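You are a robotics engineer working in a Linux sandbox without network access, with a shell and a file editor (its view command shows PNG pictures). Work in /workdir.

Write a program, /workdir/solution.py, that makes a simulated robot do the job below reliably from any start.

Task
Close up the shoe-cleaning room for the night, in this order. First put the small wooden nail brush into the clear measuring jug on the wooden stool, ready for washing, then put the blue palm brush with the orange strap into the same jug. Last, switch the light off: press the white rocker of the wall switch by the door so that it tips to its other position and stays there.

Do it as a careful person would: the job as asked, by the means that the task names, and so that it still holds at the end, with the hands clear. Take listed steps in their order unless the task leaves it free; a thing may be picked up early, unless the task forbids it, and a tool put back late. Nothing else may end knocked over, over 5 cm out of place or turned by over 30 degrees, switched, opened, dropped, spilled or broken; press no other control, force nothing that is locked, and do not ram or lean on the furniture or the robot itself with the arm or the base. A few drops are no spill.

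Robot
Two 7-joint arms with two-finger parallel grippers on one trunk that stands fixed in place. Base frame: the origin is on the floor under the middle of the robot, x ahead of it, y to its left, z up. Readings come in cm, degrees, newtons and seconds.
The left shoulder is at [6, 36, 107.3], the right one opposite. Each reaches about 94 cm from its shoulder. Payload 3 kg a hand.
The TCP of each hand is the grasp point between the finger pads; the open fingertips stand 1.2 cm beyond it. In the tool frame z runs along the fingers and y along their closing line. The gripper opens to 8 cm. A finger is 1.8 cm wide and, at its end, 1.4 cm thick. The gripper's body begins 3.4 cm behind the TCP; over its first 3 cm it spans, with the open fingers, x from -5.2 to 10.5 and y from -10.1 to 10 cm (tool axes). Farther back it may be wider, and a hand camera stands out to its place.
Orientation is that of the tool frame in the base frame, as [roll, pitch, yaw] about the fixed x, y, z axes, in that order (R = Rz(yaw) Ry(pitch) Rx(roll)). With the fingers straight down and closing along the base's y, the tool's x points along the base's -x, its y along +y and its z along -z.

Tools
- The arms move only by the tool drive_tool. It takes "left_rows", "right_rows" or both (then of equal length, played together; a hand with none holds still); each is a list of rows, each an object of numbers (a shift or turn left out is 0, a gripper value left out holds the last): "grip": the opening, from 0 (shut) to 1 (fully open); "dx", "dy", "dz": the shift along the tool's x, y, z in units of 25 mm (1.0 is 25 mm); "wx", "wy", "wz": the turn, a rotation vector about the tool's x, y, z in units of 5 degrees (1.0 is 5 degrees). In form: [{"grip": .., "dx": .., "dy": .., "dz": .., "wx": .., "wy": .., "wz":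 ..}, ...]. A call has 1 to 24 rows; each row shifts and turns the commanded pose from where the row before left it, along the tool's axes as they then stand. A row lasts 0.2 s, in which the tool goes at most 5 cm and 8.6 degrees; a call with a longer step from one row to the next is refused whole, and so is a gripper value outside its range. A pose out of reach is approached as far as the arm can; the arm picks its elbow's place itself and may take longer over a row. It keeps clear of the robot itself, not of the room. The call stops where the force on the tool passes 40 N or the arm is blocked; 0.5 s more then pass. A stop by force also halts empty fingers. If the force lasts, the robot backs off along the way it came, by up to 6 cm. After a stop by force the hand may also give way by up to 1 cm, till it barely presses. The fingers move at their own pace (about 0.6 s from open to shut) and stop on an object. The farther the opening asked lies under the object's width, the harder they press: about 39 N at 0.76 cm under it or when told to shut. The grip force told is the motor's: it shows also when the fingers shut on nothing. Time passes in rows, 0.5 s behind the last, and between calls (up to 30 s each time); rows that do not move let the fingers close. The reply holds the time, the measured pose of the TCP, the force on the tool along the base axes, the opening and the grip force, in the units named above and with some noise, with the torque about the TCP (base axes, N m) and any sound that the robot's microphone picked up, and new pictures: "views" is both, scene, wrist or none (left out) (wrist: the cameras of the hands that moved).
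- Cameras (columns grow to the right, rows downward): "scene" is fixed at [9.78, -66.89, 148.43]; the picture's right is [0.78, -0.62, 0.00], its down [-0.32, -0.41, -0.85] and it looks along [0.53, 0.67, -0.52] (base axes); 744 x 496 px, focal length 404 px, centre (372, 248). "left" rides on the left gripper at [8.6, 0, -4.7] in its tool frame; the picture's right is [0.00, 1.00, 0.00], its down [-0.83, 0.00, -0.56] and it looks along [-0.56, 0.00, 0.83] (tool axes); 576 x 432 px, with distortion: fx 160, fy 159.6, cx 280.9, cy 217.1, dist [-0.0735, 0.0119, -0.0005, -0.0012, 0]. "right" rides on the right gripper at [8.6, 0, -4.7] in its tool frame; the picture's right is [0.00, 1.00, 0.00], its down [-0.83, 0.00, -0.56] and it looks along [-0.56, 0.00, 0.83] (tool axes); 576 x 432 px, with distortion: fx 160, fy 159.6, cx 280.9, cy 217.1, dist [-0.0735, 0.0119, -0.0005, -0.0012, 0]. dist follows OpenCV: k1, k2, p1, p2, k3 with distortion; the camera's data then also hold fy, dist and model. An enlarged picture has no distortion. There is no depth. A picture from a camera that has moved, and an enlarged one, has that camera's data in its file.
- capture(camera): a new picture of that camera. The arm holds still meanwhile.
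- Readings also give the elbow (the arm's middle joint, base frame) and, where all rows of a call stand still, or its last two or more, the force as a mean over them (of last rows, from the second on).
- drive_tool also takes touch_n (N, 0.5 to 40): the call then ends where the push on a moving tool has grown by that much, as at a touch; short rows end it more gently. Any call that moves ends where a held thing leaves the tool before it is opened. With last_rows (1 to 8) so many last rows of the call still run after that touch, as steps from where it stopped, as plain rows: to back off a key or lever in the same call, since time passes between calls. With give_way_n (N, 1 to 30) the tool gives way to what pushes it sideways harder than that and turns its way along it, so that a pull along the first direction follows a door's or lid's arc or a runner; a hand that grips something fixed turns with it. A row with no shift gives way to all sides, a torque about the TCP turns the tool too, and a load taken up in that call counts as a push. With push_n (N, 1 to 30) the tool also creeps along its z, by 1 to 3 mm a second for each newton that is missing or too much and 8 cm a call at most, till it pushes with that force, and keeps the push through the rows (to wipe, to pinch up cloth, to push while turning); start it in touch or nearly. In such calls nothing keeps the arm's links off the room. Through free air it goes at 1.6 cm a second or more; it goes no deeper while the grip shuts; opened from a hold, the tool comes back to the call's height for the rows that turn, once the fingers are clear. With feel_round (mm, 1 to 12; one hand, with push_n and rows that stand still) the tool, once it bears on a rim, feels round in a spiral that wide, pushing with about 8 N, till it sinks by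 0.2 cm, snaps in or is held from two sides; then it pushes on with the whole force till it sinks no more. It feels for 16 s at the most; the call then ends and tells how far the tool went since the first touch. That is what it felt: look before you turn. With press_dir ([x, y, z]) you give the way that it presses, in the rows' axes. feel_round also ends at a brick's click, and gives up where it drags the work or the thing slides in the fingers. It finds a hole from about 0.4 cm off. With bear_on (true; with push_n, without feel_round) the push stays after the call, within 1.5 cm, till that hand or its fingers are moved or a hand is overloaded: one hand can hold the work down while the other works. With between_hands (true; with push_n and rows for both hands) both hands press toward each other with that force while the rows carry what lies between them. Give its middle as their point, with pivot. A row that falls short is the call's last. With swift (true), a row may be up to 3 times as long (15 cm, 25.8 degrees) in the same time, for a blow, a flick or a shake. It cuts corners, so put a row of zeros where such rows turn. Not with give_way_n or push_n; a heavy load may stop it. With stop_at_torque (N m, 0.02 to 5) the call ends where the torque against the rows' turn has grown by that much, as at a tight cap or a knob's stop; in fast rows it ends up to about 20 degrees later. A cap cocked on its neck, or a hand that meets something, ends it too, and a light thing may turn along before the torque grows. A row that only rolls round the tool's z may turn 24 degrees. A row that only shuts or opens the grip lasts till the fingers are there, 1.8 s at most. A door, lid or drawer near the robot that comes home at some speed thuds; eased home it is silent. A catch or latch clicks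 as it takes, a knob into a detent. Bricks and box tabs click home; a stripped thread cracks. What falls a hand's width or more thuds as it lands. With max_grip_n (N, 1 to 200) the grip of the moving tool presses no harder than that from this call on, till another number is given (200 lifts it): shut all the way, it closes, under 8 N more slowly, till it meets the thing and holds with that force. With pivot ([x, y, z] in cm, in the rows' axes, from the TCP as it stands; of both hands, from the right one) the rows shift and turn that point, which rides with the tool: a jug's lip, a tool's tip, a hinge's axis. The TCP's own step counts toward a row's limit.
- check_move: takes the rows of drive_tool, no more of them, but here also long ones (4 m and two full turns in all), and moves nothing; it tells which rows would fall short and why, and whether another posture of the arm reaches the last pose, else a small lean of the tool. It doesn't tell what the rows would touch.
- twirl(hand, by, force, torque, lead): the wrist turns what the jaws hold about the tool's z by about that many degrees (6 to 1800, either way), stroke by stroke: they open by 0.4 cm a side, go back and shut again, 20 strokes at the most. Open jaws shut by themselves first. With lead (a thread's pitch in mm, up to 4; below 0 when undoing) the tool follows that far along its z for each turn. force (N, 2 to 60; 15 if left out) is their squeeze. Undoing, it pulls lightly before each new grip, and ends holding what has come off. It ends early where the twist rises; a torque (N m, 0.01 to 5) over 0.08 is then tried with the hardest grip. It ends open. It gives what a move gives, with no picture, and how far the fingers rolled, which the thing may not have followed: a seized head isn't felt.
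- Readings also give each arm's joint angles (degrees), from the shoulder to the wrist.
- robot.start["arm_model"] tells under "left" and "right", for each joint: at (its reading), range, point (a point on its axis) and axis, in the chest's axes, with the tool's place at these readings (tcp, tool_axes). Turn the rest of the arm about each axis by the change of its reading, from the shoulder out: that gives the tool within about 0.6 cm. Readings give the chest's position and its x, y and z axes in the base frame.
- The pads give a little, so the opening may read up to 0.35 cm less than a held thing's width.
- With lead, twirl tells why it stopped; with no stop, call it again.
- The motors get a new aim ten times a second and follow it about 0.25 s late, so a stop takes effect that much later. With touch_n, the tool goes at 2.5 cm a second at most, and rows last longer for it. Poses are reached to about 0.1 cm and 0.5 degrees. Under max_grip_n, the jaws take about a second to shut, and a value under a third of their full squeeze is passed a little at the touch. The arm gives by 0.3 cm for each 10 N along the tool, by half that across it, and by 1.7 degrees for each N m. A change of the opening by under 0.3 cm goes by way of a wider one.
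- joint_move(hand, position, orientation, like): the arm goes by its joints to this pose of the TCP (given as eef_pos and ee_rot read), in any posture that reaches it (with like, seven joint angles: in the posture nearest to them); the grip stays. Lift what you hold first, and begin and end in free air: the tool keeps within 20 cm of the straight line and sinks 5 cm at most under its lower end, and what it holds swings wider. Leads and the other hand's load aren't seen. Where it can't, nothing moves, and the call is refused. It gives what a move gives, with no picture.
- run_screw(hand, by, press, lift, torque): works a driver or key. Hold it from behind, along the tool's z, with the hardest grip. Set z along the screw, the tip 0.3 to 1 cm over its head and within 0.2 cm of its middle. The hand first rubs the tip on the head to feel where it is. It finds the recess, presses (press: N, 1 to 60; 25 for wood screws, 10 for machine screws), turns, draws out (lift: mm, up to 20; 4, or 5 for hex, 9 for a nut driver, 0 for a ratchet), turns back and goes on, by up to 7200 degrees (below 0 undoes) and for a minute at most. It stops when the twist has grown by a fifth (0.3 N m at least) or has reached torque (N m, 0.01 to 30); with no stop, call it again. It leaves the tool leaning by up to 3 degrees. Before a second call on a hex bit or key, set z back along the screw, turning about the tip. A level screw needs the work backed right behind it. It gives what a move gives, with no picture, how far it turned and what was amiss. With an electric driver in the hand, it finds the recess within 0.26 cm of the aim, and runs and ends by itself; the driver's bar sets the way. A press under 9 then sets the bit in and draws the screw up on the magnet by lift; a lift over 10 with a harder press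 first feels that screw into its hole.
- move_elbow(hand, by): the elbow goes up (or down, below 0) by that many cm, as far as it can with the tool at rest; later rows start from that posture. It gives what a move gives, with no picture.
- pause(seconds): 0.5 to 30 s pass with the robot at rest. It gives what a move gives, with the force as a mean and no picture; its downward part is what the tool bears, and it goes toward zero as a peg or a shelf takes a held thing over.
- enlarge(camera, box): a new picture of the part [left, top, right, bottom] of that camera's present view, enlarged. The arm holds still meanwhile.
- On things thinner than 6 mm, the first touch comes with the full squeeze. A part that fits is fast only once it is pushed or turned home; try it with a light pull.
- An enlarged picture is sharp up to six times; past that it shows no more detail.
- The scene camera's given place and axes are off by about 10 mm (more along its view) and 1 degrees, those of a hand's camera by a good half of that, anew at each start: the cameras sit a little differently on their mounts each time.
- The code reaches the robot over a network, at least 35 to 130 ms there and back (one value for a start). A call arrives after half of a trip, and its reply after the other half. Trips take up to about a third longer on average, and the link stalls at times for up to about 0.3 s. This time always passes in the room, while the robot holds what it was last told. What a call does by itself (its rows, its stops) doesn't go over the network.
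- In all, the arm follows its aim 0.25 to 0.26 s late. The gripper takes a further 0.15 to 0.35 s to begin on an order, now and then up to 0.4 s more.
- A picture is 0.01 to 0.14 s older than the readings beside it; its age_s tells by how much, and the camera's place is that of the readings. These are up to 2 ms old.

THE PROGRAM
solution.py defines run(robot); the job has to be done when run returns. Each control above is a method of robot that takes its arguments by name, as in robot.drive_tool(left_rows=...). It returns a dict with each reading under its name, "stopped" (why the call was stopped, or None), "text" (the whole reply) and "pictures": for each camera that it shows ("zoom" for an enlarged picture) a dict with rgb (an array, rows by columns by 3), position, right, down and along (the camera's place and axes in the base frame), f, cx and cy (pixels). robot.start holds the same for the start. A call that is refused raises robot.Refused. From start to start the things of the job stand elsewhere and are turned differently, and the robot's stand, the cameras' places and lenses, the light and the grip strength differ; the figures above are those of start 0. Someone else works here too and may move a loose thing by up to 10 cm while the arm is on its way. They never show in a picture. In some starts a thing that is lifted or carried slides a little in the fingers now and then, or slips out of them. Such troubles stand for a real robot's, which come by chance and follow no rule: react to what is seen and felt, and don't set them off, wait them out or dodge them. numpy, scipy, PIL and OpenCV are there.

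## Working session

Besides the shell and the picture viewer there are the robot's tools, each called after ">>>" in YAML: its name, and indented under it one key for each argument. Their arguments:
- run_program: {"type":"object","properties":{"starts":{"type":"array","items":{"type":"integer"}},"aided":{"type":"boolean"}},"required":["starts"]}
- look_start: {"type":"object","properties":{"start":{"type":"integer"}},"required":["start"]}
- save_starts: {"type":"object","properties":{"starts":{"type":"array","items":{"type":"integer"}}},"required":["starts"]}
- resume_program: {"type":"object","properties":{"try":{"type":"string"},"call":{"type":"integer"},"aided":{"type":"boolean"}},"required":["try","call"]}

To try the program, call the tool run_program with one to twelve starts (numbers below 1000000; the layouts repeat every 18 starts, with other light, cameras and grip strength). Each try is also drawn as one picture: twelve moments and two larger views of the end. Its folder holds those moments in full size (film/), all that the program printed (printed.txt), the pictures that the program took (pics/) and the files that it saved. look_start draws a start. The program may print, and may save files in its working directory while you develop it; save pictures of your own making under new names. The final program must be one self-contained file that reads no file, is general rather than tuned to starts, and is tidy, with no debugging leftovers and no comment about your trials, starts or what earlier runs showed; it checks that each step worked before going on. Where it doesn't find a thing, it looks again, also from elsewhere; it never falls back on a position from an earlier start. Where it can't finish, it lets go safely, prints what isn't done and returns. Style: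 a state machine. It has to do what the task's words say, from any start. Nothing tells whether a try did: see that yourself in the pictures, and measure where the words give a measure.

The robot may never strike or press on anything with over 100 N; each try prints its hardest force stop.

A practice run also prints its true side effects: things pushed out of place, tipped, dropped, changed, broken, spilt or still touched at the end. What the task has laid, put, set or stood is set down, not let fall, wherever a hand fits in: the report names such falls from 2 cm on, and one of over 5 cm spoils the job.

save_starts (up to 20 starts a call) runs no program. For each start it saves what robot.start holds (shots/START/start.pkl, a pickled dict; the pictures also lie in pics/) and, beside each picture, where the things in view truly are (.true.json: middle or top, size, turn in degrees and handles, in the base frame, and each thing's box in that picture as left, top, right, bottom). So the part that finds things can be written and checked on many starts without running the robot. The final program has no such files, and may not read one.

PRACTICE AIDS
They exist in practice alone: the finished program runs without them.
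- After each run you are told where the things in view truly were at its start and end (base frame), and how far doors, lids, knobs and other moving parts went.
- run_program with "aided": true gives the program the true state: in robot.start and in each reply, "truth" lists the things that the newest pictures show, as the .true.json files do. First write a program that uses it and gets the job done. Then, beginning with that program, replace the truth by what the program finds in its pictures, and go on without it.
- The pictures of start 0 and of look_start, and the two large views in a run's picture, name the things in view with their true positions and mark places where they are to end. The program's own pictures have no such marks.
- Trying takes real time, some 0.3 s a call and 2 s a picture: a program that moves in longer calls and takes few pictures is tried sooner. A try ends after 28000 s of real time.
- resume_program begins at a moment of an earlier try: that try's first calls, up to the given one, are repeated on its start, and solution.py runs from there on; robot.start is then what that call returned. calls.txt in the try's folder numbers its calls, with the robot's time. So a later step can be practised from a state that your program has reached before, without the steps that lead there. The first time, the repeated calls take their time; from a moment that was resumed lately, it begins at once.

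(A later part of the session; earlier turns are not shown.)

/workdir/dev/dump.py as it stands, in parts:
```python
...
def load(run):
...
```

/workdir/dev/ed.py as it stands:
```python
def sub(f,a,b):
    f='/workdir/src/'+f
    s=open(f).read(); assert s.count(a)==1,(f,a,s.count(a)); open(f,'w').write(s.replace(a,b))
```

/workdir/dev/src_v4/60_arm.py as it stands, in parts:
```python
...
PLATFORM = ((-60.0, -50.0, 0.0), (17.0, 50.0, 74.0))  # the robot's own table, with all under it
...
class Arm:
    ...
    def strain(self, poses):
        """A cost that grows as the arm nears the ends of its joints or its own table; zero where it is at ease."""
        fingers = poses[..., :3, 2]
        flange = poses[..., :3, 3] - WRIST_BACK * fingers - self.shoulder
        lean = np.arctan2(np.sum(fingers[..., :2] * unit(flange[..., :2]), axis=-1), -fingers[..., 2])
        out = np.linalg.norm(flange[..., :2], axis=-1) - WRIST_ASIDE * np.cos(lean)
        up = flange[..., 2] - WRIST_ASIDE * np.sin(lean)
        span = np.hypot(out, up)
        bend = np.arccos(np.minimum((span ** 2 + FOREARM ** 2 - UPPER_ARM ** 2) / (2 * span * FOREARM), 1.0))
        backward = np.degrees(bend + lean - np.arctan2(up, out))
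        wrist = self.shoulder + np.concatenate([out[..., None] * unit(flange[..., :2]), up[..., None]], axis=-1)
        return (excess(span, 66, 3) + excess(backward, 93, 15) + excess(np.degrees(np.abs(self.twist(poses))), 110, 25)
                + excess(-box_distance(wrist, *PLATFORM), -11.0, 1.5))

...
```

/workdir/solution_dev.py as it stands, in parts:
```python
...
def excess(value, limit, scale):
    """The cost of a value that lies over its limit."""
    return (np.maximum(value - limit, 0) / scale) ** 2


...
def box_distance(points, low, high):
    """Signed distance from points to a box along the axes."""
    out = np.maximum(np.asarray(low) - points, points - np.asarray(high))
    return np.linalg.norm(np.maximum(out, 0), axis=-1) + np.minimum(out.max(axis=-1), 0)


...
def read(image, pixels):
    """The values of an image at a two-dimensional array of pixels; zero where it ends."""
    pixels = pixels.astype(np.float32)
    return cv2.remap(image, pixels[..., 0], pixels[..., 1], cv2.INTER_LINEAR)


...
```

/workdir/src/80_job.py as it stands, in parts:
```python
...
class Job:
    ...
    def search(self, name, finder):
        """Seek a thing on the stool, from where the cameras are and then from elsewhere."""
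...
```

```bash
cd /workdir; grep -n "" runs/026_start55/log.txt | awk -F'[][]' '{t=$2+0; if ((t>=117 && t<=122) || (t>=149 && t<=152)) print}' | cut -c1-330 | grep -v 'jug \[\|palm'; grep -rh "force on the tool passed" runs/*/log.txt | grep -v TROUBLE | cut -c1-250; grep -rl "blocked" runs/*/log.txt; python - <<'EOF'
import pickle,numpy as np
from scipy.spatial.transform import Rotation as Ro
s=pickle.load(open('shots/59/start.pkl','rb')) if __import__('os').path.exists('shots/59/start.pkl') else pickle.load(open('shots/20/start.pkl','rb'))
m=s['arm_model']['left']; C=np.array(s['chest position'])
def fk(q):
    P=np.array(m['point'],float); A=np.array(m['axis'],float); T=np.array(m['tcp'],float)
    for i in range(7):
        R=Ro.from_rotvec(A[i]/np.linalg.norm(A[i])*np.radians(q[i]-m['at'][i])).as_matrix()
        o=P[i].copy(); P[i+1:]=(P[i+1:]-o)@R.T+o; A[i+1:]=A[i+1:]@R.T; T=(T-o)@R.T+o
    return P+C,T+C
np.set_printoptions(precision=1,suppress=True)
for q in ([78,72,-19,111,-24,-8,96],[79,85,-31,88,12,23,105],[56,92,9,49,-16,85,-2],[29,71,16,115,-40,7,-98]):
    P,T=fk(q); print(q,'elbow',P[3],'wrist',P[5],'tcp',T)
EOF
```

```text
81:[120s c111]        inhand [-0.16  0.17  3.82] tilt 0 yaw 69.0 rot [-179.7, -0.5, -109.9] w 2.84 g 0.1
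82:[120s c111]   TROUBLE Trouble('the nail brush is not in the fingers')
83:[120s c111] pick_up cpu 0.2 right [48.4, -19.57, 55.52] [-179.7, -0.5, -109.9] w 2.84 q [ 20  62  -2 122 -24  -4 -27] aimerr [0.05 0.08 0.04]
86:[120s c111]      held [-0.   0.  -0.1] pitch -1 at [ 48.4  -19.57  55.62] true [48.3, -19.4, 51.7] 0
87:[121s c112]    ! drive_tool stopped in row 1 (right hand): the held thing left the tool; the commanded pose is now the measured one None {'right': ([48.4, -19.58, 55.53], 0.0)}
88:[121s c112]        inhand [-0.17  0.18  3.83] tilt 0 yaw 69.0 rot [-179.7, -0.5, -109.9] w 0.0 g 34.6
89:[122s c113]        inhand [-0.17  0.18  3.82] tilt 0 yaw 69.0 rot [-179.7, -0.5, -109.9] w 0.62 g 0.0
90:[122s c113] recover cpu 0.0 right [48.4, -19.58, 55.52] [-179.7, -0.5, -109.9] w 0.62 q [ 20  62  -2 122 -24  -4 -27] aimerr [0.05 0.07 0.04]
115:[151s c143]    ! drive_tool stopped in row 4 (right hand): the force on the tool passed its limit at 40 N (the readings are from after the stop); the commanded pose is now the measured one None {'right': ([48.31, -19.53, 54.68], 0.37)}
116:[151s c143]        inhand [-0.29  0.45  2.98] tilt 0 yaw 69.0 rot [-179.9, -0.1, -111.4] w 0.37 g 5.7
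117:[151s c143]   TROUBLE Trouble('the right hand did not get there: stopped in row 4 (right hand): the force on the tool passed its limit at 40 N (the readings are from after the stop); the commanded pose is now the measured one')
118:[151s c143] pick_up cpu 0.1 right [48.31, -19.53, 54.68] [-179.9, -0.1, -111.4] w 0.37 q [ 19  63  -2 121 -24  -5 -27] aimerr [0. 0. 0.]
121:[151s c143]      held [ 0.   0.  -0.1] pitch -1 at [ 48.31 -19.53  54.78] true [48.0, -19.1, 51.7] 0
122:[152s c144]        inhand [-0.28  0.48  2.94] tilt 0 yaw 69.0 rot [-179.9, 0.0, -111.4] w 3.35 g 0.7
123:[152s c144] recover cpu 0.0 right [48.34, -19.53, 54.64] [-179.9, 0.0, -111.4] w 3.35 q [ 19  63  -2 121 -24  -5 -27] aimerr [ 0.03  0.   -0.04]
[84s c69]    ! drive_tool stopped in row 9 (left hand): the force on the tool passed its limit at 40 N (the readings are from after the stop); the commanded pose is now the measured one None {'left': ([47.35, -8.86, 54.64], 0.0)}
[60s c47]    ! drive_tool stopped in row 6 (right hand): the force on the tool passed its limit at 40 N (the readings are from after the stop); the commanded pose is now the measured one None {'right': ([39.03, 3.72, 54.61], 1.37)}
[61s c48]    ! drive_tool stopped in row 1 (right hand): the force on the tool passed its limit at 40 N (the readings are from after the stop); the commanded pose is now the measured one None {'right': ([39.02, 3.77, 54.62], 0.07)}
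[166s c161]    ! drive_tool stopped in row 20 (right hand): the force on the tool passed its limit at 40 N (the readings are from after the stop); the commanded pose is now the measured one None {'right': ([64.94, -29.11, 68.87], 6.71)}
[64s c46]    ! drive_tool stopped in row 13 (right hand): the force on the tool passed its limit at 40 N (the readings are from after the stop); the commanded pose is now the measured one None {'right': ([51.31, -20.49, 54.59], 7.98)}
[151s c143]    ! drive_tool stopped in row 4 (right hand): the force on the tool passed its limit at 40 N (the readings are from after the stop); the commanded pose is now the measured one None {'right': ([48.31, -19.53, 54.68], 0.37)}
runs/011_start12/log.txt
runs/018_start41/log.txt
runs/026_start67/log.txt
[78, 72, -19, 111, -24, -8, 96] elbow [ 15.4   4.8 109.7] wrist [28.9  2.  72.9] tcp [33.5 -6.9 52.8]
[79, 85, -31, 88, 12, 23, 105] elbow [ 16.3   5.3 103. ] wrist [37.9 -3.1 71.3] tcp [49.7 -3.3 52.2]
[56, 92, 9, 49, -16, 85, -2] elbow [22.4  9.3 98.1] wrist [ 36.5 -18.1  73.7] tcp [ 33.7 -10.   52.9]
[29, 71, 16, 115, -40, 7, -98] elbow [ 33.3  18.3 110.1] wrist [31.4  7.3 72.4] tcp [28.3 -2.2 52.3]
```

```bash
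cd /workdir; for r in 011_start12 018_start41; do grep -B6 -A4 "blocked" runs/$r/log.txt | grep -v 'jug \[\|inhand' | cut -c1-260 | head -14; echo; done; cat runs/018_start41/printed.txt; ls runs/026_start67/film; grep -n -E '^31[0-9] ' runs/026_start67/calls.txt
```

```text
[45s c39]      grasp cost 4.1 [ 28.19 -11.05  52.27] tilt 8
[45s c39]      check right every row is in reach
[45s c39]      check right every row is in reach
[45s c39]      nail brush [ 28.19 -11.05  52.37] up 1.0 err [0.09 0.05] 0.5 true z 51.7 0
[45s c39]      palm brush [26.9  19.55 51.59] up 1.0 err [-0.    0.05] 0.8 true z 51.4 0
[57s c53]    ! drive_tool stopped in row 8 (right hand): the arm was blocked (arm near the robot's body); the commanded pose is now the measured one None {'right': ([28.13, -11.0, 54.25], 6.69)}
[57s c53]   TROUBLE Trouble("the right hand did not get there: stopped in row 8 (right hand): the arm was blocked (arm near the robot's body); the commanded pose is now the measured one")
[57s c53] close_in cpu 2.6 right [28.13, -11.0, 54.25] [172.0, -0.1, -89.7] w 6.69 q [ 42  63  -4 134 -36 -14 -16] aimerr [0. 0. 0.]
[57s c53]      find nail brush 2.06 1.0

[150s c154] approach cpu 0.7 left [28.19, -1.52, 68.55] [179.8, 0.2, 7.1] w 7.99 q [ 53  38   2 140 -23   2 -96] aimerr [-0.05  0.14  0.05]
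[150s c154]      grasp cost 0.8 [28.24 -1.66 51.53] tilt 0
[150s c154]      check left every row is in reach
[150s c154]      check left every row is in reach
[150s c154]      palm brush [28.24 -1.66 51.63] up 1.0 err [0.04 0.04] -0.6 true z 51.4 0
[158s c161]    ! drive_tool stopped in row 15 (left hand): the arm was blocked (arm near the robot's body); the commanded pose is now the measured one None {'left': ([28.17, -1.27, 56.67], 7.99)}
[158s c161]   TROUBLE Trouble("the fingers did not get round the palm brush: stopped in row 15 (left hand): the arm was blocked (arm near the robot's body); the commanded pose is now the measured one")
[158s c161] close_in cpu 1.5 left [28.17, -1.27, 56.67] [-180.0, 0.1, 7.2] w 7.99 q [ 57  60  -4 126 -37  -6 -81] aimerr [0. 0. 0.]
[158s c161]      refind palm brush 1.0 [0.07 0.01]
--
[178s c178] approach cpu 0.7 right [27.95, -1.73, 68.76] [-179.6, 0.0, 7.7] w 7.95 q [  56   36    0  147   -6   -3 -126] aimerr [-0.3  -0.08  0.26]
[178s c178]      grasp cost 0.8 [28.25 -1.65 51.51] tilt 0
[178s c178]      check right every row is in reach
[178s c178]      check right every row is in reach

pick_up: the nail brush is not in the fingers
pick_up: the right hand did not get there: stopped in row 3 (right hand): the held thing left the tool; the commanded pose is now the measured one
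close_in: the fingers did not get round the palm brush: stopped in row 15 (left hand): the arm was blocked (arm near the robot's body); the commanded pose is now the measured one
close_in: the fingers did not get round the palm brush: stopped in row 1 (right hand): the arm was blocked (arm near the robot's body); the commanded pose is now the measured one
Done: both brushes are in the jug and the light is off.
00_0s.png
01_28s.png
02_53s.png
03_70s.png
04_99s.png
05_127s.png
06_167s.png
07_222s.png
08_293s.png
09_352s.png
10_445s.png
11_505s.png
310:310 365.6 s drive_tool
311:311 369.8 s drive_tool
312:312 373.3 s drive_tool
313:313 374.8 s drive_tool
314:314 375.6 s drive_tool
315:315 376.3 s drive_tool
316:316 377.1 s drive_tool
317:317 377.9 s drive_tool
318:318 378.6 s drive_tool
319:319 379.3 s drive_tool
```

```bash
cd /workdir; cat > dev/t_wrist.py <<'EOF'
import pickle,numpy as np,re,glob,sys
from scipy.spatial.transform import Rotation as Ro
s=pickle.load(open('shots/20/start.pkl','rb')); C=np.array(s['chest position'])
def fk(h,q):
    m=s['arm_model'][h]
    P=np.array(m['point'],float); A=np.array(m['axis'],float); T=np.array(m['tcp'],float)
    for i in range(7):
        R=Ro.from_rotvec(A[i]/np.linalg.norm(A[i])*np.radians(q[i]-m['at'][i])).as_matrix()
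        o=P[i].copy(); P[i+1:]=(P[i+1:]-o)@R.T+o; A[i+1:]=A[i+1:]@R.T; T=(T-o)@R.T+o
    return P+C,A
np.set_printoptions(precision=1,suppress=True)
rows=[]
for f in sorted(glob.glob('runs/0[12]*/log.txt')):
    L=open(f).read().split('\n')
    for i,l in enumerate(L):
        m=re.search(r'(close_in|push_clear|put_in) cpu \S+ (left|right) (\[[^]]*\]) (\[[^]]*\]) .* q \[([^]]*)\]',l)
        if not m: continue
        q=[float(v) for v in m[5].split()]; P,A=fk(m[2],q)
        if P[5][0]<33 and P[5][2]<82: rows.append((P[5][0],f[5:16],m[1],m[2],m[3],m[4],P[5],P[3],A[5],'BLOCKED' if 'blocked' in L[i-1] else ''))
for r in sorted(rows,key=lambda r:r[0]): print(*r[1:])
EOF
python dev/t_wrist.py | cut -c1-200
```

```text
026_start67 push_clear right [37.82, -11.08, 52.69] [-179.9, 30.0, -164.7] [22.1 -7.1 68.5] [-3.3 -5.9 98.4] [0.6 0.6 0.4] 
022_start58 close_in right [28.28, 0.08, 58.05] [-180.0, -30.2, -105.0] [25.5  4.4 79.7] [ 13.2  -5.2 115.7] [-0.8  0.6 -0.2] 
022_start58 close_in right [28.35, 1.0, 57.38] [179.9, -29.9, -114.7] [26.1  6.5 79.2] [  5.5  -3.6 111.1] [-0.5  0.8 -0.3] 
022_start60 close_in right [35.39, -8.51, 58.63] [179.8, 14.9, -119.7] [ 26.4 -18.3  76.5] [ 31.6 -17.4 115.4] [-0.7  0.7  0.1] 
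018_start41 close_in left [28.17, -1.27, 56.67] [-180.0, 0.1, 7.2] [28.   7.8 77. ] [ 23.6   9.9 116. ] [ 1. -0. -0.] BLOCKED
013_start6/ push_clear right [20.9, -19.41, 50.66] [-180.0, 30.0, -13.6] [ 28.1 -30.3  68.5] [ 29.6 -56.4  97.8] [-0.8  0.2  0.5] 
013_start6/ push_clear right [22.96, -11.46, 51.24] [180.0, 0.1, -2.2] [ 28.5 -18.2  72.1] [ 37.9 -41.  102.6] [-0.8 -0.6 -0. ] 
018_start41 close_in right [28.14, -1.63, 55.32] [-179.6, 0.0, 7.7] [ 28.6 -10.2  76. ] [ 23.3  -9.4 114.9] [-1.  -0.1 -0. ] BLOCKED
022_start60 close_in left [35.35, -8.22, 55.74] [179.9, -45.2, 60.3] [ 28.6 -14.4  76. ] [ 22.8   8.  107.7] [ 0.9 -0.3  0.2] 
026_start66 close_in left [28.22, -11.19, 52.81] [-171.9, -15.0, 88.4] [28.8 -8.  74.8] [ 24.1   8.9 109.9] [ 1.   0.3 -0.1] 
026_start67 push_clear left [33.29, -6.51, 52.46] [-179.8, 15.3, 179.9] [28.9  2.  72.9] [ 15.4   4.8 109.6] [ 1.  -0.1  0.3] BLOCKED
026_start66 close_in left [31.48, 4.07, 52.48] [180.0, -45.1, 76.9] [29.  -4.1 73.2] [ 24.4   9.2 109.8] [ 1.  -0.2  0. ] 
019_start48 close_in right [26.67, 18.88, 51.96] [172.1, 0.0, -30.6] [29.1 13.1 73.6] [ 27.7 -11.8 104. ] [-1.  -0.1  0.1] 
013_start5/ close_in left [28.17, -1.76, 51.77] [179.8, 0.0, 7.0] [29.1  6.6 72.7] [ 23.8   8.9 111.5] [ 1.  -0.1  0. ] 
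026_start67 close_in right [34.06, 6.35, 52.93] [-168.3, -44.3, -83.5] [29.1 13.9 73.8] [ 23.9  -8.7 105.5] [-1.  -0.3 -0.1] 
022_start60 close_in left [35.18, -8.65, 52.2] [179.8, -45.3, 60.1] [ 29.1 -14.9  72.8] [ 24.3   9.2 103.4] [ 0.9 -0.3  0.2] 
011_start12 close_in right [28.13, -11.0, 54.25] [172.0, -0.1, -89.7] [ 29.1 -19.1  75.3] [ 30.1 -15.1 114.3] [-1.   0.3  0.1] BLOCKED
011_start12 close_in right [26.78, 19.4, 51.6] [180.0, -0.1, -21.2] [29.4 11.  72.6] [ 28.  -12.1 104.4] [-1.  -0.3 -0. ] 
023_start65 close_in left [34.73, 16.27, 52.18] [-179.9, 30.1, 74.6] [29.5 29.7 69.5] [ 37.9  42.7 105.6] [ 0.3  0.8 -0.5] 
024_start59 close_in left [28.09, -1.72, 51.84] [-179.9, 14.8, 6.8] [29.8  6.4 72.6] [ 31.8  16.2 110.6] [ 0.9  0.4 -0.2] 
026_start66 close_in right [27.74, 18.86, 52.54] [172.3, -0.2, -40.8] [29.8 12.1 73.9] [ 26.4 -10.6 105.8] [-1.   0.   0.1] 
019_start48 close_in left [28.29, -11.16, 55.8] [-171.5, -15.0, 88.4] [29.8 -7.9 78. ] [ 24.7   9.8 112.7] [ 1.   0.2 -0.1] 
026_start67 close_in right [30.81, -25.57, 52.6] [-180.0, -14.7, 175.3] [ 29.8 -31.9  74.2] [ 37.5 -29.  112.6] [-0.7  0.7  0.2] 
026_start66 push_clear right [36.54, 21.17, 52.41] [-179.9, 14.8, 164.9] [30.2 14.  72.6] [ 17.4  -5.5 104.2] [-1.   0.1 -0.3] 
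026_start69 close_in right [31.24, 15.89, 51.96] [-179.8, 0.1, -108.7] [30.3  7.2 72.9] [ 24.4  -9.  108.1] [-1.   0.1 -0. ] 
011_start12 close_in right [28.09, -11.04, 52.28] [172.0, -0.1, -89.8] [ 30.5 -19.7  72.7] [ 30.  -14.2 111.5] [-1.   0.   0.1] 
020_start71 close_in right [37.11, -18.8, 52.56] [179.9, 0.0, -141.7] [ 30.6 -24.6  73.2] [ 34.  -19.8 112.1] [-0.6  0.8  0. ] 
019_start48 close_in right [27.78, 18.82, 52.18] [171.6, -0.1, -41.5] [30.7 11.9 73.2] [ 28.8 -12.9 103.5] [-1.  -0.1  0.1] 
019_start47 close_in right [29.85, 12.03, 51.68] [-180.0, -15.0, -104.7] [30.7  9.1 73.9] [ 27.2 -11.2 107.3] [-1.   0.   0.1] 
018_start38 close_in left [37.89, 15.28, 51.49] [179.9, -0.1, 168.5] [30.9 19.8 72.3] [ 33.2  18.4 111.5] [ 0.5  0.8 -0. ] 
019_start45 close_in right [33.67, 15.35, 51.56] [179.8, -15.1, -51.7] [31.  11.5 73.8] [ 22.7  -7.9 107. ] [-1.  -0.1 -0.1] 
026_start69 push_clear right [40.32, 12.82, 52.39] [-180.0, 30.1, 179.9] [31.   3.7 70.4] [ 11.2  -4.  103.5] [-0.9 -0.1 -0.5] 
022_start58 close_in right [28.53, 2.28, 52.18] [179.7, -45.0, -105.3] [31.1 10.5 73.1] [ 24.5  -9.1 106.5] [-1.   0.2  0. ] 
022_start56 close_in left [38.18, 15.56, 51.94] [-179.8, -0.2, 169.0] [31.1 20.3 72.9] [ 33.4  18.9 112.1] [ 0.5  0.8 -0. ] 
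026_start67 close_in left [32.19, -21.14, 51.95] [-179.7, -0.3, 8.8] [ 31.3 -12.5  72.9] [ 24.6   9.2 104.9] [ 1.   0.1 -0. ] 
018_start41 close_in left [28.3, -1.45, 51.99] [179.9, 14.8, 7.3] [31.3  7.7 72.6] [ 32.8  17.6 110.6] [ 0.9  0.4 -0.2] 
019_start51 close_in right [31.09, 15.86, 52.11] [180.0, 0.0, -108.1] [31.4  6.9 72.6] [ 25.9 -10.1 107.6] [-1.  0. -0.] 
025_start59 close_in left [28.08, -1.7, 51.96] [179.7, 15.3, 6.7] [31.4  7.3 72.4] [ 33.3  18.3 110.1] [ 0.9  0.2 -0.3] 
019_start48 close_in left [33.18, -15.67, 52.17] [180.0, -0.1, 92.4] [31.4 -7.2 73.2] [ 24.8   9.3 108.1] [1.  0.2 0. ] 
018_start37 close_in right [38.3, 20.14, 51.55] [179.7, -0.2, -69.5] [31.4 15.4 72.4] [ 12.6  -4.8 100.3] [-0.5  0.8 -0. ] 
013_start15 close_in right [31.17, 15.95, 51.63] [179.8, -0.2, -109.2] [31.5  6.9 72.2] [ 26.2 -10.3 107.1] [-1. -0. -0.] 
019_start48 close_in left [33.15, -15.67, 52.32] [-179.7, -0.1, 90.9] [31.6 -7.3 73.4] [ 25.5   9.9 108.2] [ 1.   0.1 -0. ] 
026_start71 close_in left [42.1, -9.47, 51.97] [179.8, 29.9, -169.4] [31.7 -2.5 70.9] [ 11.8   4.  104.1] [ 0.9 -0.   0.5] 
011_start11 close_in right [29.89, 11.99, 51.5] [-179.8, -0.3, -124.1] [31.9  3.8 72.4] [ 29.1 -12.9 107.8] [-1.  -0.3  0. ] 
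026_start69 close_in right [41.23, 13.06, 52.38] [179.9, -45.0, -7.7] [31.9  9.8 72.2] [ 16.3  -5.1 105.1] [-0.5 -0.8 -0.4] 
020_start71 close_in right [39.42, -22.3, 52.36] [180.0, 0.1, -94.5] [ 32.2 -27.   73.2] [ 35.5 -22.9 112.1] [-0.6  0.8  0. ] 
023_start65 push_clear right [31.57, 18.63, 55.88] [-179.5, -0.1, -9.0] [32.3  9.5 76.2] [ 27.6 -11.6 109. ] [-1.  -0.1 -0. ] 
026_start71 close_in right [39.44, -22.34, 52.19] [179.9, 0.0, -95.0] [ 32.4 -27.5  73.2] [ 35.7 -23.4 112.1] [-0.5  0.8 -0. ] 
019_start48 close_in left [34.3, -15.92, 52.14] [-179.8, 0.2, 82.8] [32.7 -7.3 73. ] [ 25.6   9.9 107.6] [ 1.   0.2 -0. ] 
019_start53 close_in right [39.41, -22.29, 55.7] [-179.9, -0.2, -94.3] [ 32.7 -27.9  76.6] [ 34.6 -22.5 115.5] [-0.7  0.7  0. ] 
011_start17 close_in right [39.39, -22.15, 52.25] [179.7, -0.1, -94.1] [ 32.8 -27.9  72.7] [ 35.5 -22.6 111.5] [-0.7  0.8  0. ] 
026_start69 push_clear right [39.78, 28.78, 52.5] [179.5, 29.6, -165.0] [33.  17.5 70.9] [18.3 -7.3 97.6] [-0.8 -0.3 -0.5] 
```

```bash
cd /workdir/dev; python - <<'EOF'
from ed import sub
sub('60_arm.py','excess(-box_distance(wrist, *PLATFORM), -11.0, 1.5))','excess(-box_distance(wrist, *PLATFORM), -13.5, 1.0))')
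EOF
cd /workdir; python dev/t_plan.py | cut -c1-150; ./mk.sh dev
```

```text
0 nail r cost 3.9 off [ 2.8 -0.   0.7] tilt 30 skew -0 roll 0 twist 39 strain 0.0 jug 2.0 wall 9.7 | rel -2.7 z 13.5 low 7.1 tilt 10 cl 0.92 0.74 st 0
0 palm l cost 4.9 off [-0.   0.   0.5] tilt 15 skew -0 roll 0 twist 40 strain 0.0 jug 22.9 wall 9.2 | rel 2.1 z 14.5 low 12.3 tilt 20 cl 1.48 0.75 st 
1 nail r cost 0.9 off [-0.   0.   0.7] tilt 0 skew -0 roll 0 twist 70 strain 0.0 jug 4.5 wall 21.8 | rel -1.1 z 12.0 low 9.6 tilt 0 cl 0.74 0.81 st 0.
1 palm r cost 0.9 off [0.  0.  0.3] tilt 0 skew -0 roll 0 twist 5 strain 0.0 jug 29.0 wall 10.7 | rel -1.0 z 13.8 low 12.0 tilt 0 cl 1.45 0.70 st 0.0 
2 nail l cost 0.9 off [ 0.  -0.   0.7] tilt 0 skew -0 roll 0 twist -81 strain 0.0 jug 11.1 wall 15.0 | rel -1.1 z 12.0 low 9.6 tilt nan cl 0.74 0.81 s
2 palm l cost 0.8 off [0.  0.  0.3] tilt 0 skew 0 roll 0 twist 66 strain 0.0 jug 19.4 wall 10.1 | rel -1.1 z 13.8 low 12.0 tilt 0 cl 1.45 0.70 st 0.0 
3 nail r cost 1.7 off [0.  0.  0.7] tilt 0 skew -0 roll 0 twist 27 strain 0.0 jug 23.8 wall 17.6 | rel 0.5 z 12.8 low 9.6 tilt 10 cl 0.72 0.83 st 0.5 
3 palm r cost 1.9 off [0.  0.  0.5] tilt 15 skew -0 roll 0 twist 32 strain 0.0 jug 3.9 wall 21.8 | rel -0.6 z 14.2 low 10.9 tilt 10 cl 1.50 0.75 st 0.
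4 nail r cost 0.8 off [ 0.  -0.   0.7] tilt 0 skew -0 roll 0 twist -54 strain 0.0 jug 15.9 wall 19.6 | rel -1.1 z 12.0 low 9.6 tilt 0 cl 0.74 0.81 st 
4 palm r cost 2.7 off [1.1 0.  0.5] tilt 15 skew -10 roll 0 twist 3 strain 0.5 jug 4.4 wall 5.8 | rel -1.7 z 13.8 low 10.0 tilt 10 cl 1.20 0.69 st 0.0
5 nail r cost 0.7 off [ 0.  -0.   0.7] tilt 0 skew -0 roll 0 twist 4 strain 0.0 jug 20.8 wall 15.1 | rel -1.1 z 12.0 low 9.6 tilt 0 cl 0.74 0.81 st 0.
5 palm l cost 2.7 off [ 2.1 -0.   0.5] tilt 15 skew -0 roll 0 twist -70 strain 0.1 jug 7.7 wall 9.2 | rel -1.2 z 15.2 low 11.0 tilt 10 cl 1.23 0.71 st
6 nail r cost 0.9 off [0.  0.  0.7] tilt 0 skew -0 roll 0 twist 75 strain 0.0 jug 8.1 wall 18.7 | rel -1.1 z 12.0 low 9.6 tilt 0 cl 0.74 0.81 st 0.0 t
6 palm l cost 0.9 off [-0.   0.   0.3] tilt 0 skew -0 roll 0 twist -42 strain 0.0 jug 12.8 wall 8.4 | rel -1.1 z 13.8 low 12.0 tilt 0 cl 1.45 0.70 st 
7 nail r cost 5.2 off [0.  0.  0.7] tilt 15 skew -0 roll 0 twist -26 strain 0.0 jug 13.6 wall 2.7 | rel 4.0 z 14.5 low 11.7 tilt 20 cl 0.90 0.75 st 2.
7 palm l cost 11.1 off [2.1 0.  0.6] tilt 30 skew 20 roll 0 twist 1 strain 0.8 jug 7.6 wall 0.9 | rel -1.4 z 15.0 low 10.3 tilt 0 cl 1.26 0.71 st 0.2 
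8 nail r cost 0.9 off [0.  0.  0.7] tilt 0 skew -0 roll 0 twist 71 strain 0.0 jug 9.9 wall 12.2 | rel -1.1 z 12.0 low 9.6 tilt nan cl 0.74 0.81 st 0.0
8 palm l cost 0.8 off [0.  0.  0.3] tilt 0 skew -0 roll 0 twist -8 strain 0.0 jug 7.6 wall 12.3 | rel -1.1 z 13.8 low 12.0 tilt 0 cl 1.45 0.70 st 0.0 
9 nail r cost 0.8 off [ 0.  -0.   0.7] tilt 0 skew 0 roll 0 twist -79 strain 0.0 jug 31.2 wall 17.9 | rel -1.1 z 12.0 low 9.6 tilt 0 cl 0.74 0.81 st 0
9 palm r cost 7.3 off [1.1 0.  0.3] tilt 0 skew -10 roll 0 twist 32 strain 1.1 jug 1.6 wall 7.4 | rel -0.9 z 14.0 low 11.5 tilt 10 cl 1.06 0.71 st 0.0
10 nail r cost 0.9 off [0.  0.  0.7] tilt 0 skew -0 roll 0 twist 18 strain 0.0 jug 20.5 wall 13.6 | rel -0.6 z 12.0 low 9.6 tilt nan cl 0.74 0.81 st 0
10 palm l cost 1.0 off [0.  0.  0.5] tilt 15 skew -0 roll 0 twist -72 strain 0.0 jug 3.6 wall 16.1 | rel -1.7 z 13.8 low 10.9 tilt nan cl 1.43 0.69 st
11 nail r cost 0.8 off [-0.  -0.   0.7] tilt 0 skew -0 roll 0 twist 51 strain 0.0 jug 7.5 wall 18.2 | rel -1.1 z 12.0 low 9.6 tilt 0 cl 0.74 0.81 st 0
11 palm r cost 3.6 off [-0.  -0.   0.6] tilt 30 skew -0 roll 0 twist -44 strain 0.0 jug 1.6 wall 3.6 | rel -2.1 z 14.0 low 10.3 tilt 0 cl 1.50 0.74 st
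12 nail l cost 6.2 off [0. 0. 1.] tilt 31 skew -20 roll -8 twist 38 strain 0.0 jug 11.6 wall 2.2 | rel -2.4 z 13.2 low 8.3 tilt 10 cl 1.05 0.74 st 0.0
12 palm r cost 21.2 off [2.1 0.  1. ] tilt 8 skew -0 roll -8 twist -153 strain 15.8 jug 6.0 wall 2.8 | rel -0.1 z 16.0 low 12.4 tilt 10 cl 1.14 0.75 s
13 nail r cost 0.9 off [0.  0.  0.7] tilt 15 skew -0 roll 0 twist -64 strain 0.0 jug 11.7 wall 11.8 | rel -1.4 z 12.8 low 8.7 tilt 10 cl 0.79 0.77 st 
13 palm l cost 0.9 off [ 0.  -0.   0.3] tilt 0 skew 0 roll 0 twist 58 strain 0.0 jug 5.4 wall 6.6 | rel -1.2 z 13.8 low 12.0 tilt 0 cl 1.45 0.70 st 0.
14 nail r cost 0.8 off [ 0.  -0.   0.7] tilt 0 skew -0 roll 0 twist 29 strain 0.0 jug 18.3 wall 8.5 | rel -1.1 z 12.0 low 9.6 tilt 0 cl 0.74 0.81 st 0
14 palm l cost 7.3 off [2.1 0.  0.6] tilt 30 skew 20 roll 0 twist -41 strain 0.0 jug 1.7 wall 14.1 | rel -2.3 z 14.0 low 8.6 tilt 10 cl 1.11 0.69 st 0
15 nail r cost 0.8 off [-0.   0.   0.7] tilt 0 skew -0 roll 0 twist 50 strain 0.0 jug 20.4 wall 19.9 | rel -1.0 z 12.0 low 9.6 tilt 0 cl 0.74 0.81 st 
15 palm r cost 6.1 off [0. 0. 1.] tilt 8 skew 0 roll 8 twist -38 strain 0.7 jug 2.9 wall 4.4 | rel -1.5 z 14.0 low 11.3 tilt 0 cl 1.41 0.72 st 0.0 t 0
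16 nail l cost 2.0 off [-1.4  0.   0.7] tilt 15 skew -0 roll 0 twist 4 strain 0.5 jug 6.8 wall 19.6 | rel -1.1 z 13.5 low 9.7 tilt 0 cl 0.75 0.79 st 0
16 palm l cost 0.8 off [0.  0.  0.3] tilt 0 skew -0 roll 0 twist 29 strain 0.0 jug 12.4 wall 16.3 | rel -1.2 z 13.8 low 12.0 tilt 0 cl 1.45 0.70 st 0.
17 nail r cost 0.8 off [ 0.  -0.   0.7] tilt 0 skew 0 roll 0 twist 19 strain 0.1 jug 12.2 wall 11.9 | rel -1.1 z 12.0 low 9.6 tilt nan cl 0.74 0.81 st
17 palm r cost 2.0 off [0.  0.  0.5] tilt 15 skew 10 roll 0 twist -119 strain 0.1 jug 3.0 wall 14.9 | rel -1.6 z 13.8 low 10.9 tilt nan cl 1.43 0.69 s
1646 solution.py/workdir/dev/t_plan.py:27: RuntimeWarning: invalid value encountered in arccos
  print(s-18,b.name[:4],describe(room,p,b),f'| rel {q.cost:.1f} z {loc[2,3]:.1f} low {load_[:,2].min():.1f} tilt {np.degrees(np.arccos(-loc[2,2])):.0f} cl {mouth_distance(load_).min():.2f} {mouth_distance(place(loc,hand_points(q.opening))).min():.2f} st {p.arm.strain(q.pose):.1f} t {t:.1f} {t1:.1f}')
```

>>> run_program:
  starts: [72,73,74,75,76,77,78,79,80,81,82,83]
  aided: true

```text
start 72: the program ran to its end; ended at 190 s after 175 calls; force stops 0; side effects: none; picture: runs/027_start72/film.png
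truly, at the start (base frame, cm): nail brush middle [52.1, -20.2, 51.7], turned -80.0 degrees; measuring jug middle [66.4, -15.0, 57.2], turned -154.0 degrees; blue palm brush middle [71.6, 24.7, 51.4], turned -15.0 degrees; light switch rocker middle [83.6, -15.0, 119.3], turned to 7.0 degrees (shut -7.0, open 7.0)
truly, at the end (base frame, cm): nail brush middle [67.4, -14.9, 52.5], turned -94.0 degrees; measuring jug middle [66.4, -15.6, 57.2], turned -155.0 degrees; blue palm brush middle [68.5, -14.8, 55.4], turned -44.0 degrees; light switch rocker middle [83.6, -15.0, 119.3], turned to -6.9 degrees (shut -7.0, open 7.0)
truly, parts that move: light switch rocker turns from -7 (shut) to 7 (open) degrees: 7 at the start, -6.9 to 7 on the way, -6.9 at the end
Done: both brushes are in the jug and the light is off.

start 73: the program ran to its end; ended at 154 s after 150 calls; force stops 0; side effects: none; picture: runs/027_start73/film.png
truly, at the start (base frame, cm): nail brush middle [48.0, -13.4, 51.7], turned 143.0 degrees; measuring jug middle [68.9, -15.1, 57.2], turned -5.0 degrees; blue palm brush middle [38.3, 20.3, 51.4], turned 110.0 degrees; light switch rocker middle [78.6, -20.0, 119.3], turned to 7.0 degrees (shut -7.0, open 7.0)
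truly, at the end (base frame, cm): nail brush middle [67.5, -14.9, 52.1], turned 139.0 degrees; measuring jug middle [68.9, -15.1, 57.2], turned -5.0 degrees; blue palm brush middle [67.3, -15.1, 55.2], turned 49.0 degrees; light switch rocker middle [78.6, -20.0, 119.3], turned to -6.9 degrees (shut -7.0, open 7.0)
truly, parts that move: light switch rocker turns from -7 (shut) to 7 (open) degrees: 7 at the start, -6.9 to 7 on the way, -6.9 at the end
Done: both brushes are in the jug and the light is off.

start 74: the program ran to its end; ended at 156 s after 151 calls; force stops 0; side effects: none; picture: runs/027_start74/film.png
truly, at the start (base frame, cm): nail brush middle [37.6, 3.6, 51.7], turned 8.0 degrees; measuring jug middle [64.5, -4.3, 57.2], turned -89.0 degrees; blue palm brush middle [38.1, 15.4, 51.4], turned -12.0 degrees; light switch rocker middle [88.6, -15.0, 119.3], turned to 7.0 degrees (shut -7.0, open 7.0)
truly, at the end (base frame, cm): nail brush middle [64.5, -2.8, 52.1], turned 26.0 degrees; measuring jug middle [64.5, -4.3, 57.2], turned -89.0 degrees; blue palm brush middle [64.6, -2.9, 55.2], turned -19.0 degrees; light switch rocker middle [88.6, -15.0, 119.3], turned to -6.9 degrees (shut -7.0, open 7.0)
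truly, parts that move: light switch rocker turns from -7 (shut) to 7 (open) degrees: 7 at the start, -6.9 to 7 on the way, -6.9 at the end
Done: both brushes are in the jug and the light is off.

start 75: the program ran to its end; ended at 177 s after 174 calls; force stops 0; side effects: none; picture: runs/027_start75/film.png
truly, at the start (base frame, cm): nail brush middle [46.6, -29.2, 51.7], turned -98.0 degrees; measuring jug middle [74.3, -0.9, 57.2], turned 20.0 degrees; blue palm brush middle [53.2, -2.1, 51.4], turned 113.0 degrees; light switch rocker middle [83.6, -20.0, 119.3], turned to 7.0 degrees (shut -7.0, open 7.0)
truly, at the end (base frame, cm): nail brush middle [72.8, -1.2, 52.1], turned -144.0 degrees; measuring jug middle [74.3, -0.9, 57.2], turned 20.0 degrees; blue palm brush middle [73.5, -0.7, 55.2], turned 42.0 degrees; light switch rocker middle [83.6, -20.0, 119.3], turned to -6.9 degrees (shut -7.0, open 7.0)
truly, parts that move: light switch rocker turns from -7 (shut) to 7 (open) degrees: 7 at the start, -6.9 to 7 on the way, -6.9 at the end
Done: both brushes are in the jug and the light is off.

start 76: the program ran to its end; ended at 173 s after 173 calls; force stops 0; side effects: none; picture: runs/027_start76/film.png
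truly, at the start (base frame, cm): nail brush middle [47.7, -22.0, 51.7], turned 10.0 degrees; measuring jug middle [57.1, 9.7, 57.2], turned 11.0 degrees; blue palm brush middle [32.5, 12.5, 51.4], turned -62.0 degrees; light switch rocker middle [88.6, -15.0, 119.3], turned to 7.0 degrees (shut -7.0, open 7.0)
truly, at the end (base frame, cm): nail brush middle [55.6, 9.6, 52.1], turned 27.0 degrees; measuring jug middle [57.1, 9.7, 57.2], turned 11.0 degrees; blue palm brush middle [56.3, 9.3, 55.2], turned -93.0 degrees; light switch rocker middle [88.6, -15.0, 119.3], turned to -6.9 degrees (shut -7.0, open 7.0)
truly, parts that move: light switch rocker turns from -7 (shut) to 7 (open) degrees: 7 at the start, -6.9 to 7 on the way, -6.9 at the end
Done: both brushes are in the jug and the light is off.

start 77: the program ran to its end; ended at 165 s after 153 calls; force stops 0; side effects: none; picture: runs/027_start77/film.png
truly, at the start (base frame, cm): nail brush middle [42.5, -27.0, 51.7], turned -117.0 degrees; measuring jug middle [56.5, 2.1, 57.2], turned 142.0 degrees; blue palm brush middle [28.2, -1.7, 51.4], turned 7.0 degrees; light switch rocker middle [78.6, -20.0, 119.3], turned to 7.0 degrees (shut -7.0, open 7.0)
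truly, at the end (base frame, cm): nail brush middle [57.4, 1.1, 52.1], turned -70.0 degrees; measuring jug middle [56.6, 2.1, 57.2], turned 143.0 degrees; blue palm brush middle [57.8, 1.2, 55.2], turned 20.0 degrees; light switch rocker middle [78.6, -20.0, 119.3], turned to -6.9 degrees (shut -7.0, open 7.0)
truly, parts that move: light switch rocker turns from -7 (shut) to 7 (open) degrees: 7 at the start, -6.9 to 7 on the way, -6.9 at the end
Done: both brushes are in the jug and the light is off.

start 78: the program ran to its end; ended at 206 s after 188 calls; force stops 0; side effects: none; picture: runs/027_start78/film.png
truly, at the start (base frame, cm): nail brush middle [51.0, -9.4, 51.7], turned -29.0 degrees; measuring jug middle [35.4, 2.9, 57.2], turned 72.0 degrees; blue palm brush middle [60.9, 17.3, 51.4], turned 74.0 degrees; light switch rocker middle [78.6, -15.0, 119.3], turned to 7.0 degrees (shut -7.0, open 7.0)
truly, at the end (base frame, cm): nail brush middle [34.9, 1.5, 52.1], turned -8.0 degrees; measuring jug middle [35.4, 2.9, 57.2], turned 72.0 degrees; blue palm brush middle [35.0, 1.4, 55.2], turned 40.0 degrees; light switch rocker middle [78.6, -15.0, 119.3], turned to -6.9 degrees (shut -7.0, open 7.0)
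truly, parts that move: light switch rocker turns from -7 (shut) to 7 (open) degrees: 7 at the start, -6.9 to 7 on the way, -6.9 at the end
pick_up: the palm brush is not in the fingers
Done: both brushes are in the jug and the light is off.

start 79: the program ran to its end; ended at 175 s after 170 calls; force stops 0; side effects: none; picture: runs/027_start79/film.png
truly, at the start (base frame, cm): nail brush middle [72.5, -19.9, 51.7], turned -147.0 degrees; measuring jug middle [74.2, 9.5, 57.2], turned 100.0 degrees; blue palm brush middle [77.5, 30.0, 51.4], turned 113.0 degrees; light switch rocker middle [83.6, -15.0, 119.3], turned to 7.0 degrees (shut -7.0, open 7.0)
truly, at the end (base frame, cm): nail brush middle [74.5, 7.9, 52.1], turned -152.0 degrees; measuring jug middle [74.2, 9.5, 57.2], turned 100.0 degrees; blue palm brush middle [73.9, 7.8, 55.2], turned 121.0 degrees; light switch rocker middle [83.6, -15.0, 119.3], turned to -6.9 degrees (shut -7.0, open 7.0)
truly, parts that move: light switch rocker turns from -7 (shut) to 7 (open) degrees: 7 at the start, -6.9 to 7 on the way, -6.9 at the end
Done: both brushes are in the jug and the light is off.

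start 80: the program ran to its end; ended at 181 s after 174 calls; force stops 0; side effects: none; picture: runs/027_start80/film.png
truly, at the start (base frame, cm): nail brush middle [53.1, -23.9, 51.7], turned -50.0 degrees; measuring jug middle [63.5, 2.3, 57.2], turned 89.0 degrees; blue palm brush middle [62.2, 24.1, 51.4], turned 115.0 degrees; light switch rocker middle [83.6, -15.0, 119.3], turned to 7.0 degrees (shut -7.0, open 7.0)
truly, at the end (base frame, cm): nail brush middle [63.6, 0.9, 52.1], turned -30.0 degrees; measuring jug middle [63.5, 2.3, 57.2], turned 89.0 degrees; blue palm brush middle [63.7, 0.8, 55.2], turned 88.0 degrees; light switch rocker middle [83.6, -15.0, 119.3], turned to -7.0 degrees (shut -7.0, open 7.0)
truly, parts that move: light switch rocker turns from -7 (shut) to 7 (open) degrees: 7 at the start, -7 to 7 on the way, -7 at the end
Done: both brushes are in the jug and the light is off.

start 81: the program ran to its end; ended at 151 s after 148 calls; force stops 0; side effects: none; picture: runs/027_start81/film.png
truly, at the start (base frame, cm): nail brush middle [45.2, -32.8, 51.7], turned -29.0 degrees; measuring jug middle [49.7, 16.1, 57.2], turned 60.0 degrees; blue palm brush middle [34.3, 14.6, 51.4], turned 129.0 degrees; light switch rocker middle [83.6, -20.0, 119.3], turned to 7.0 degrees (shut -7.0, open 7.0)
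truly, at the end (base frame, cm): nail brush middle [49.1, 14.6, 52.1], turned 32.0 degrees; measuring jug middle [49.7, 16.0, 57.2], turned 60.0 degrees; blue palm brush middle [49.0, 14.9, 55.2], turned 120.0 degrees; light switch rocker middle [83.6, -20.0, 119.3], turned to -6.9 degrees (shut -7.0, open 7.0)
truly, parts that move: light switch rocker turns from -7 (shut) to 7 (open) degrees: 7 at the start, -6.9 to 7 on the way, -6.9 at the end
Done: both brushes are in the jug and the light is off.

start 82: the program ran to its end; ended at 191 s after 190 calls; force stops 0; side effects: none; picture: runs/027_start82/film.png
truly, at the start (base frame, cm): nail brush middle [61.0, -10.2, 51.7], turned -92.0 degrees; measuring jug middle [49.0, 21.3, 57.2], turned 163.0 degrees; blue palm brush middle [44.3, 6.4, 51.4], turned 25.0 degrees; light switch rocker middle [83.6, -15.0, 119.3], turned to 7.0 degrees (shut -7.0, open 7.0)
truly, at the end (base frame, cm): nail brush middle [49.9, 20.7, 52.2], turned -73.0 degrees; measuring jug middle [49.0, 21.3, 57.2], turned 164.0 degrees; blue palm brush middle [49.7, 20.4, 55.4], turned 36.0 degrees; light switch rocker middle [83.6, -15.0, 119.3], turned to -6.9 degrees (shut -7.0, open 7.0)
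truly, parts that move: light switch rocker turns from -7 (shut) to 7 (open) degrees: 7 at the start, -6.9 to 7 on the way, -6.9 at the end
carry: the right hand did not get there: stopped in row 7 (right hand): the held thing left the tool; the commanded pose is now the measured one
Done: both brushes are in the jug and the light is off.

start 83: the program ran to its end; ended at 156 s after 151 calls; force stops 0; side effects: none; picture: runs/027_start83/film.png
truly, at the start (base frame, cm): nail brush middle [45.6, -20.4, 51.7], turned -62.0 degrees; measuring jug middle [46.9, 2.7, 57.2], turned 118.0 degrees; blue palm brush middle [29.8, 12.1, 51.4], turned -115.0 degrees; light switch rocker middle [83.6, -10.0, 119.3], turned to 7.0 degrees (shut -7.0, open 7.0)
truly, at the end (base frame, cm): nail brush middle [47.6, 1.3, 52.1], turned -51.0 degrees; measuring jug middle [46.9, 2.7, 57.2], turned 118.0 degrees; blue palm brush middle [47.8, 1.6, 55.2], turned -138.0 degrees; light switch rocker middle [83.6, -10.0, 119.3], turned to -6.9 degrees (shut -7.0, open 7.0)
truly, parts that move: light switch rocker turns from -7 (shut) to 7 (open) degrees: 7 at the start, -6.9 to 7 on the way, -6.9 at the end
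Done: both brushes are in the jug and the light is off.
```

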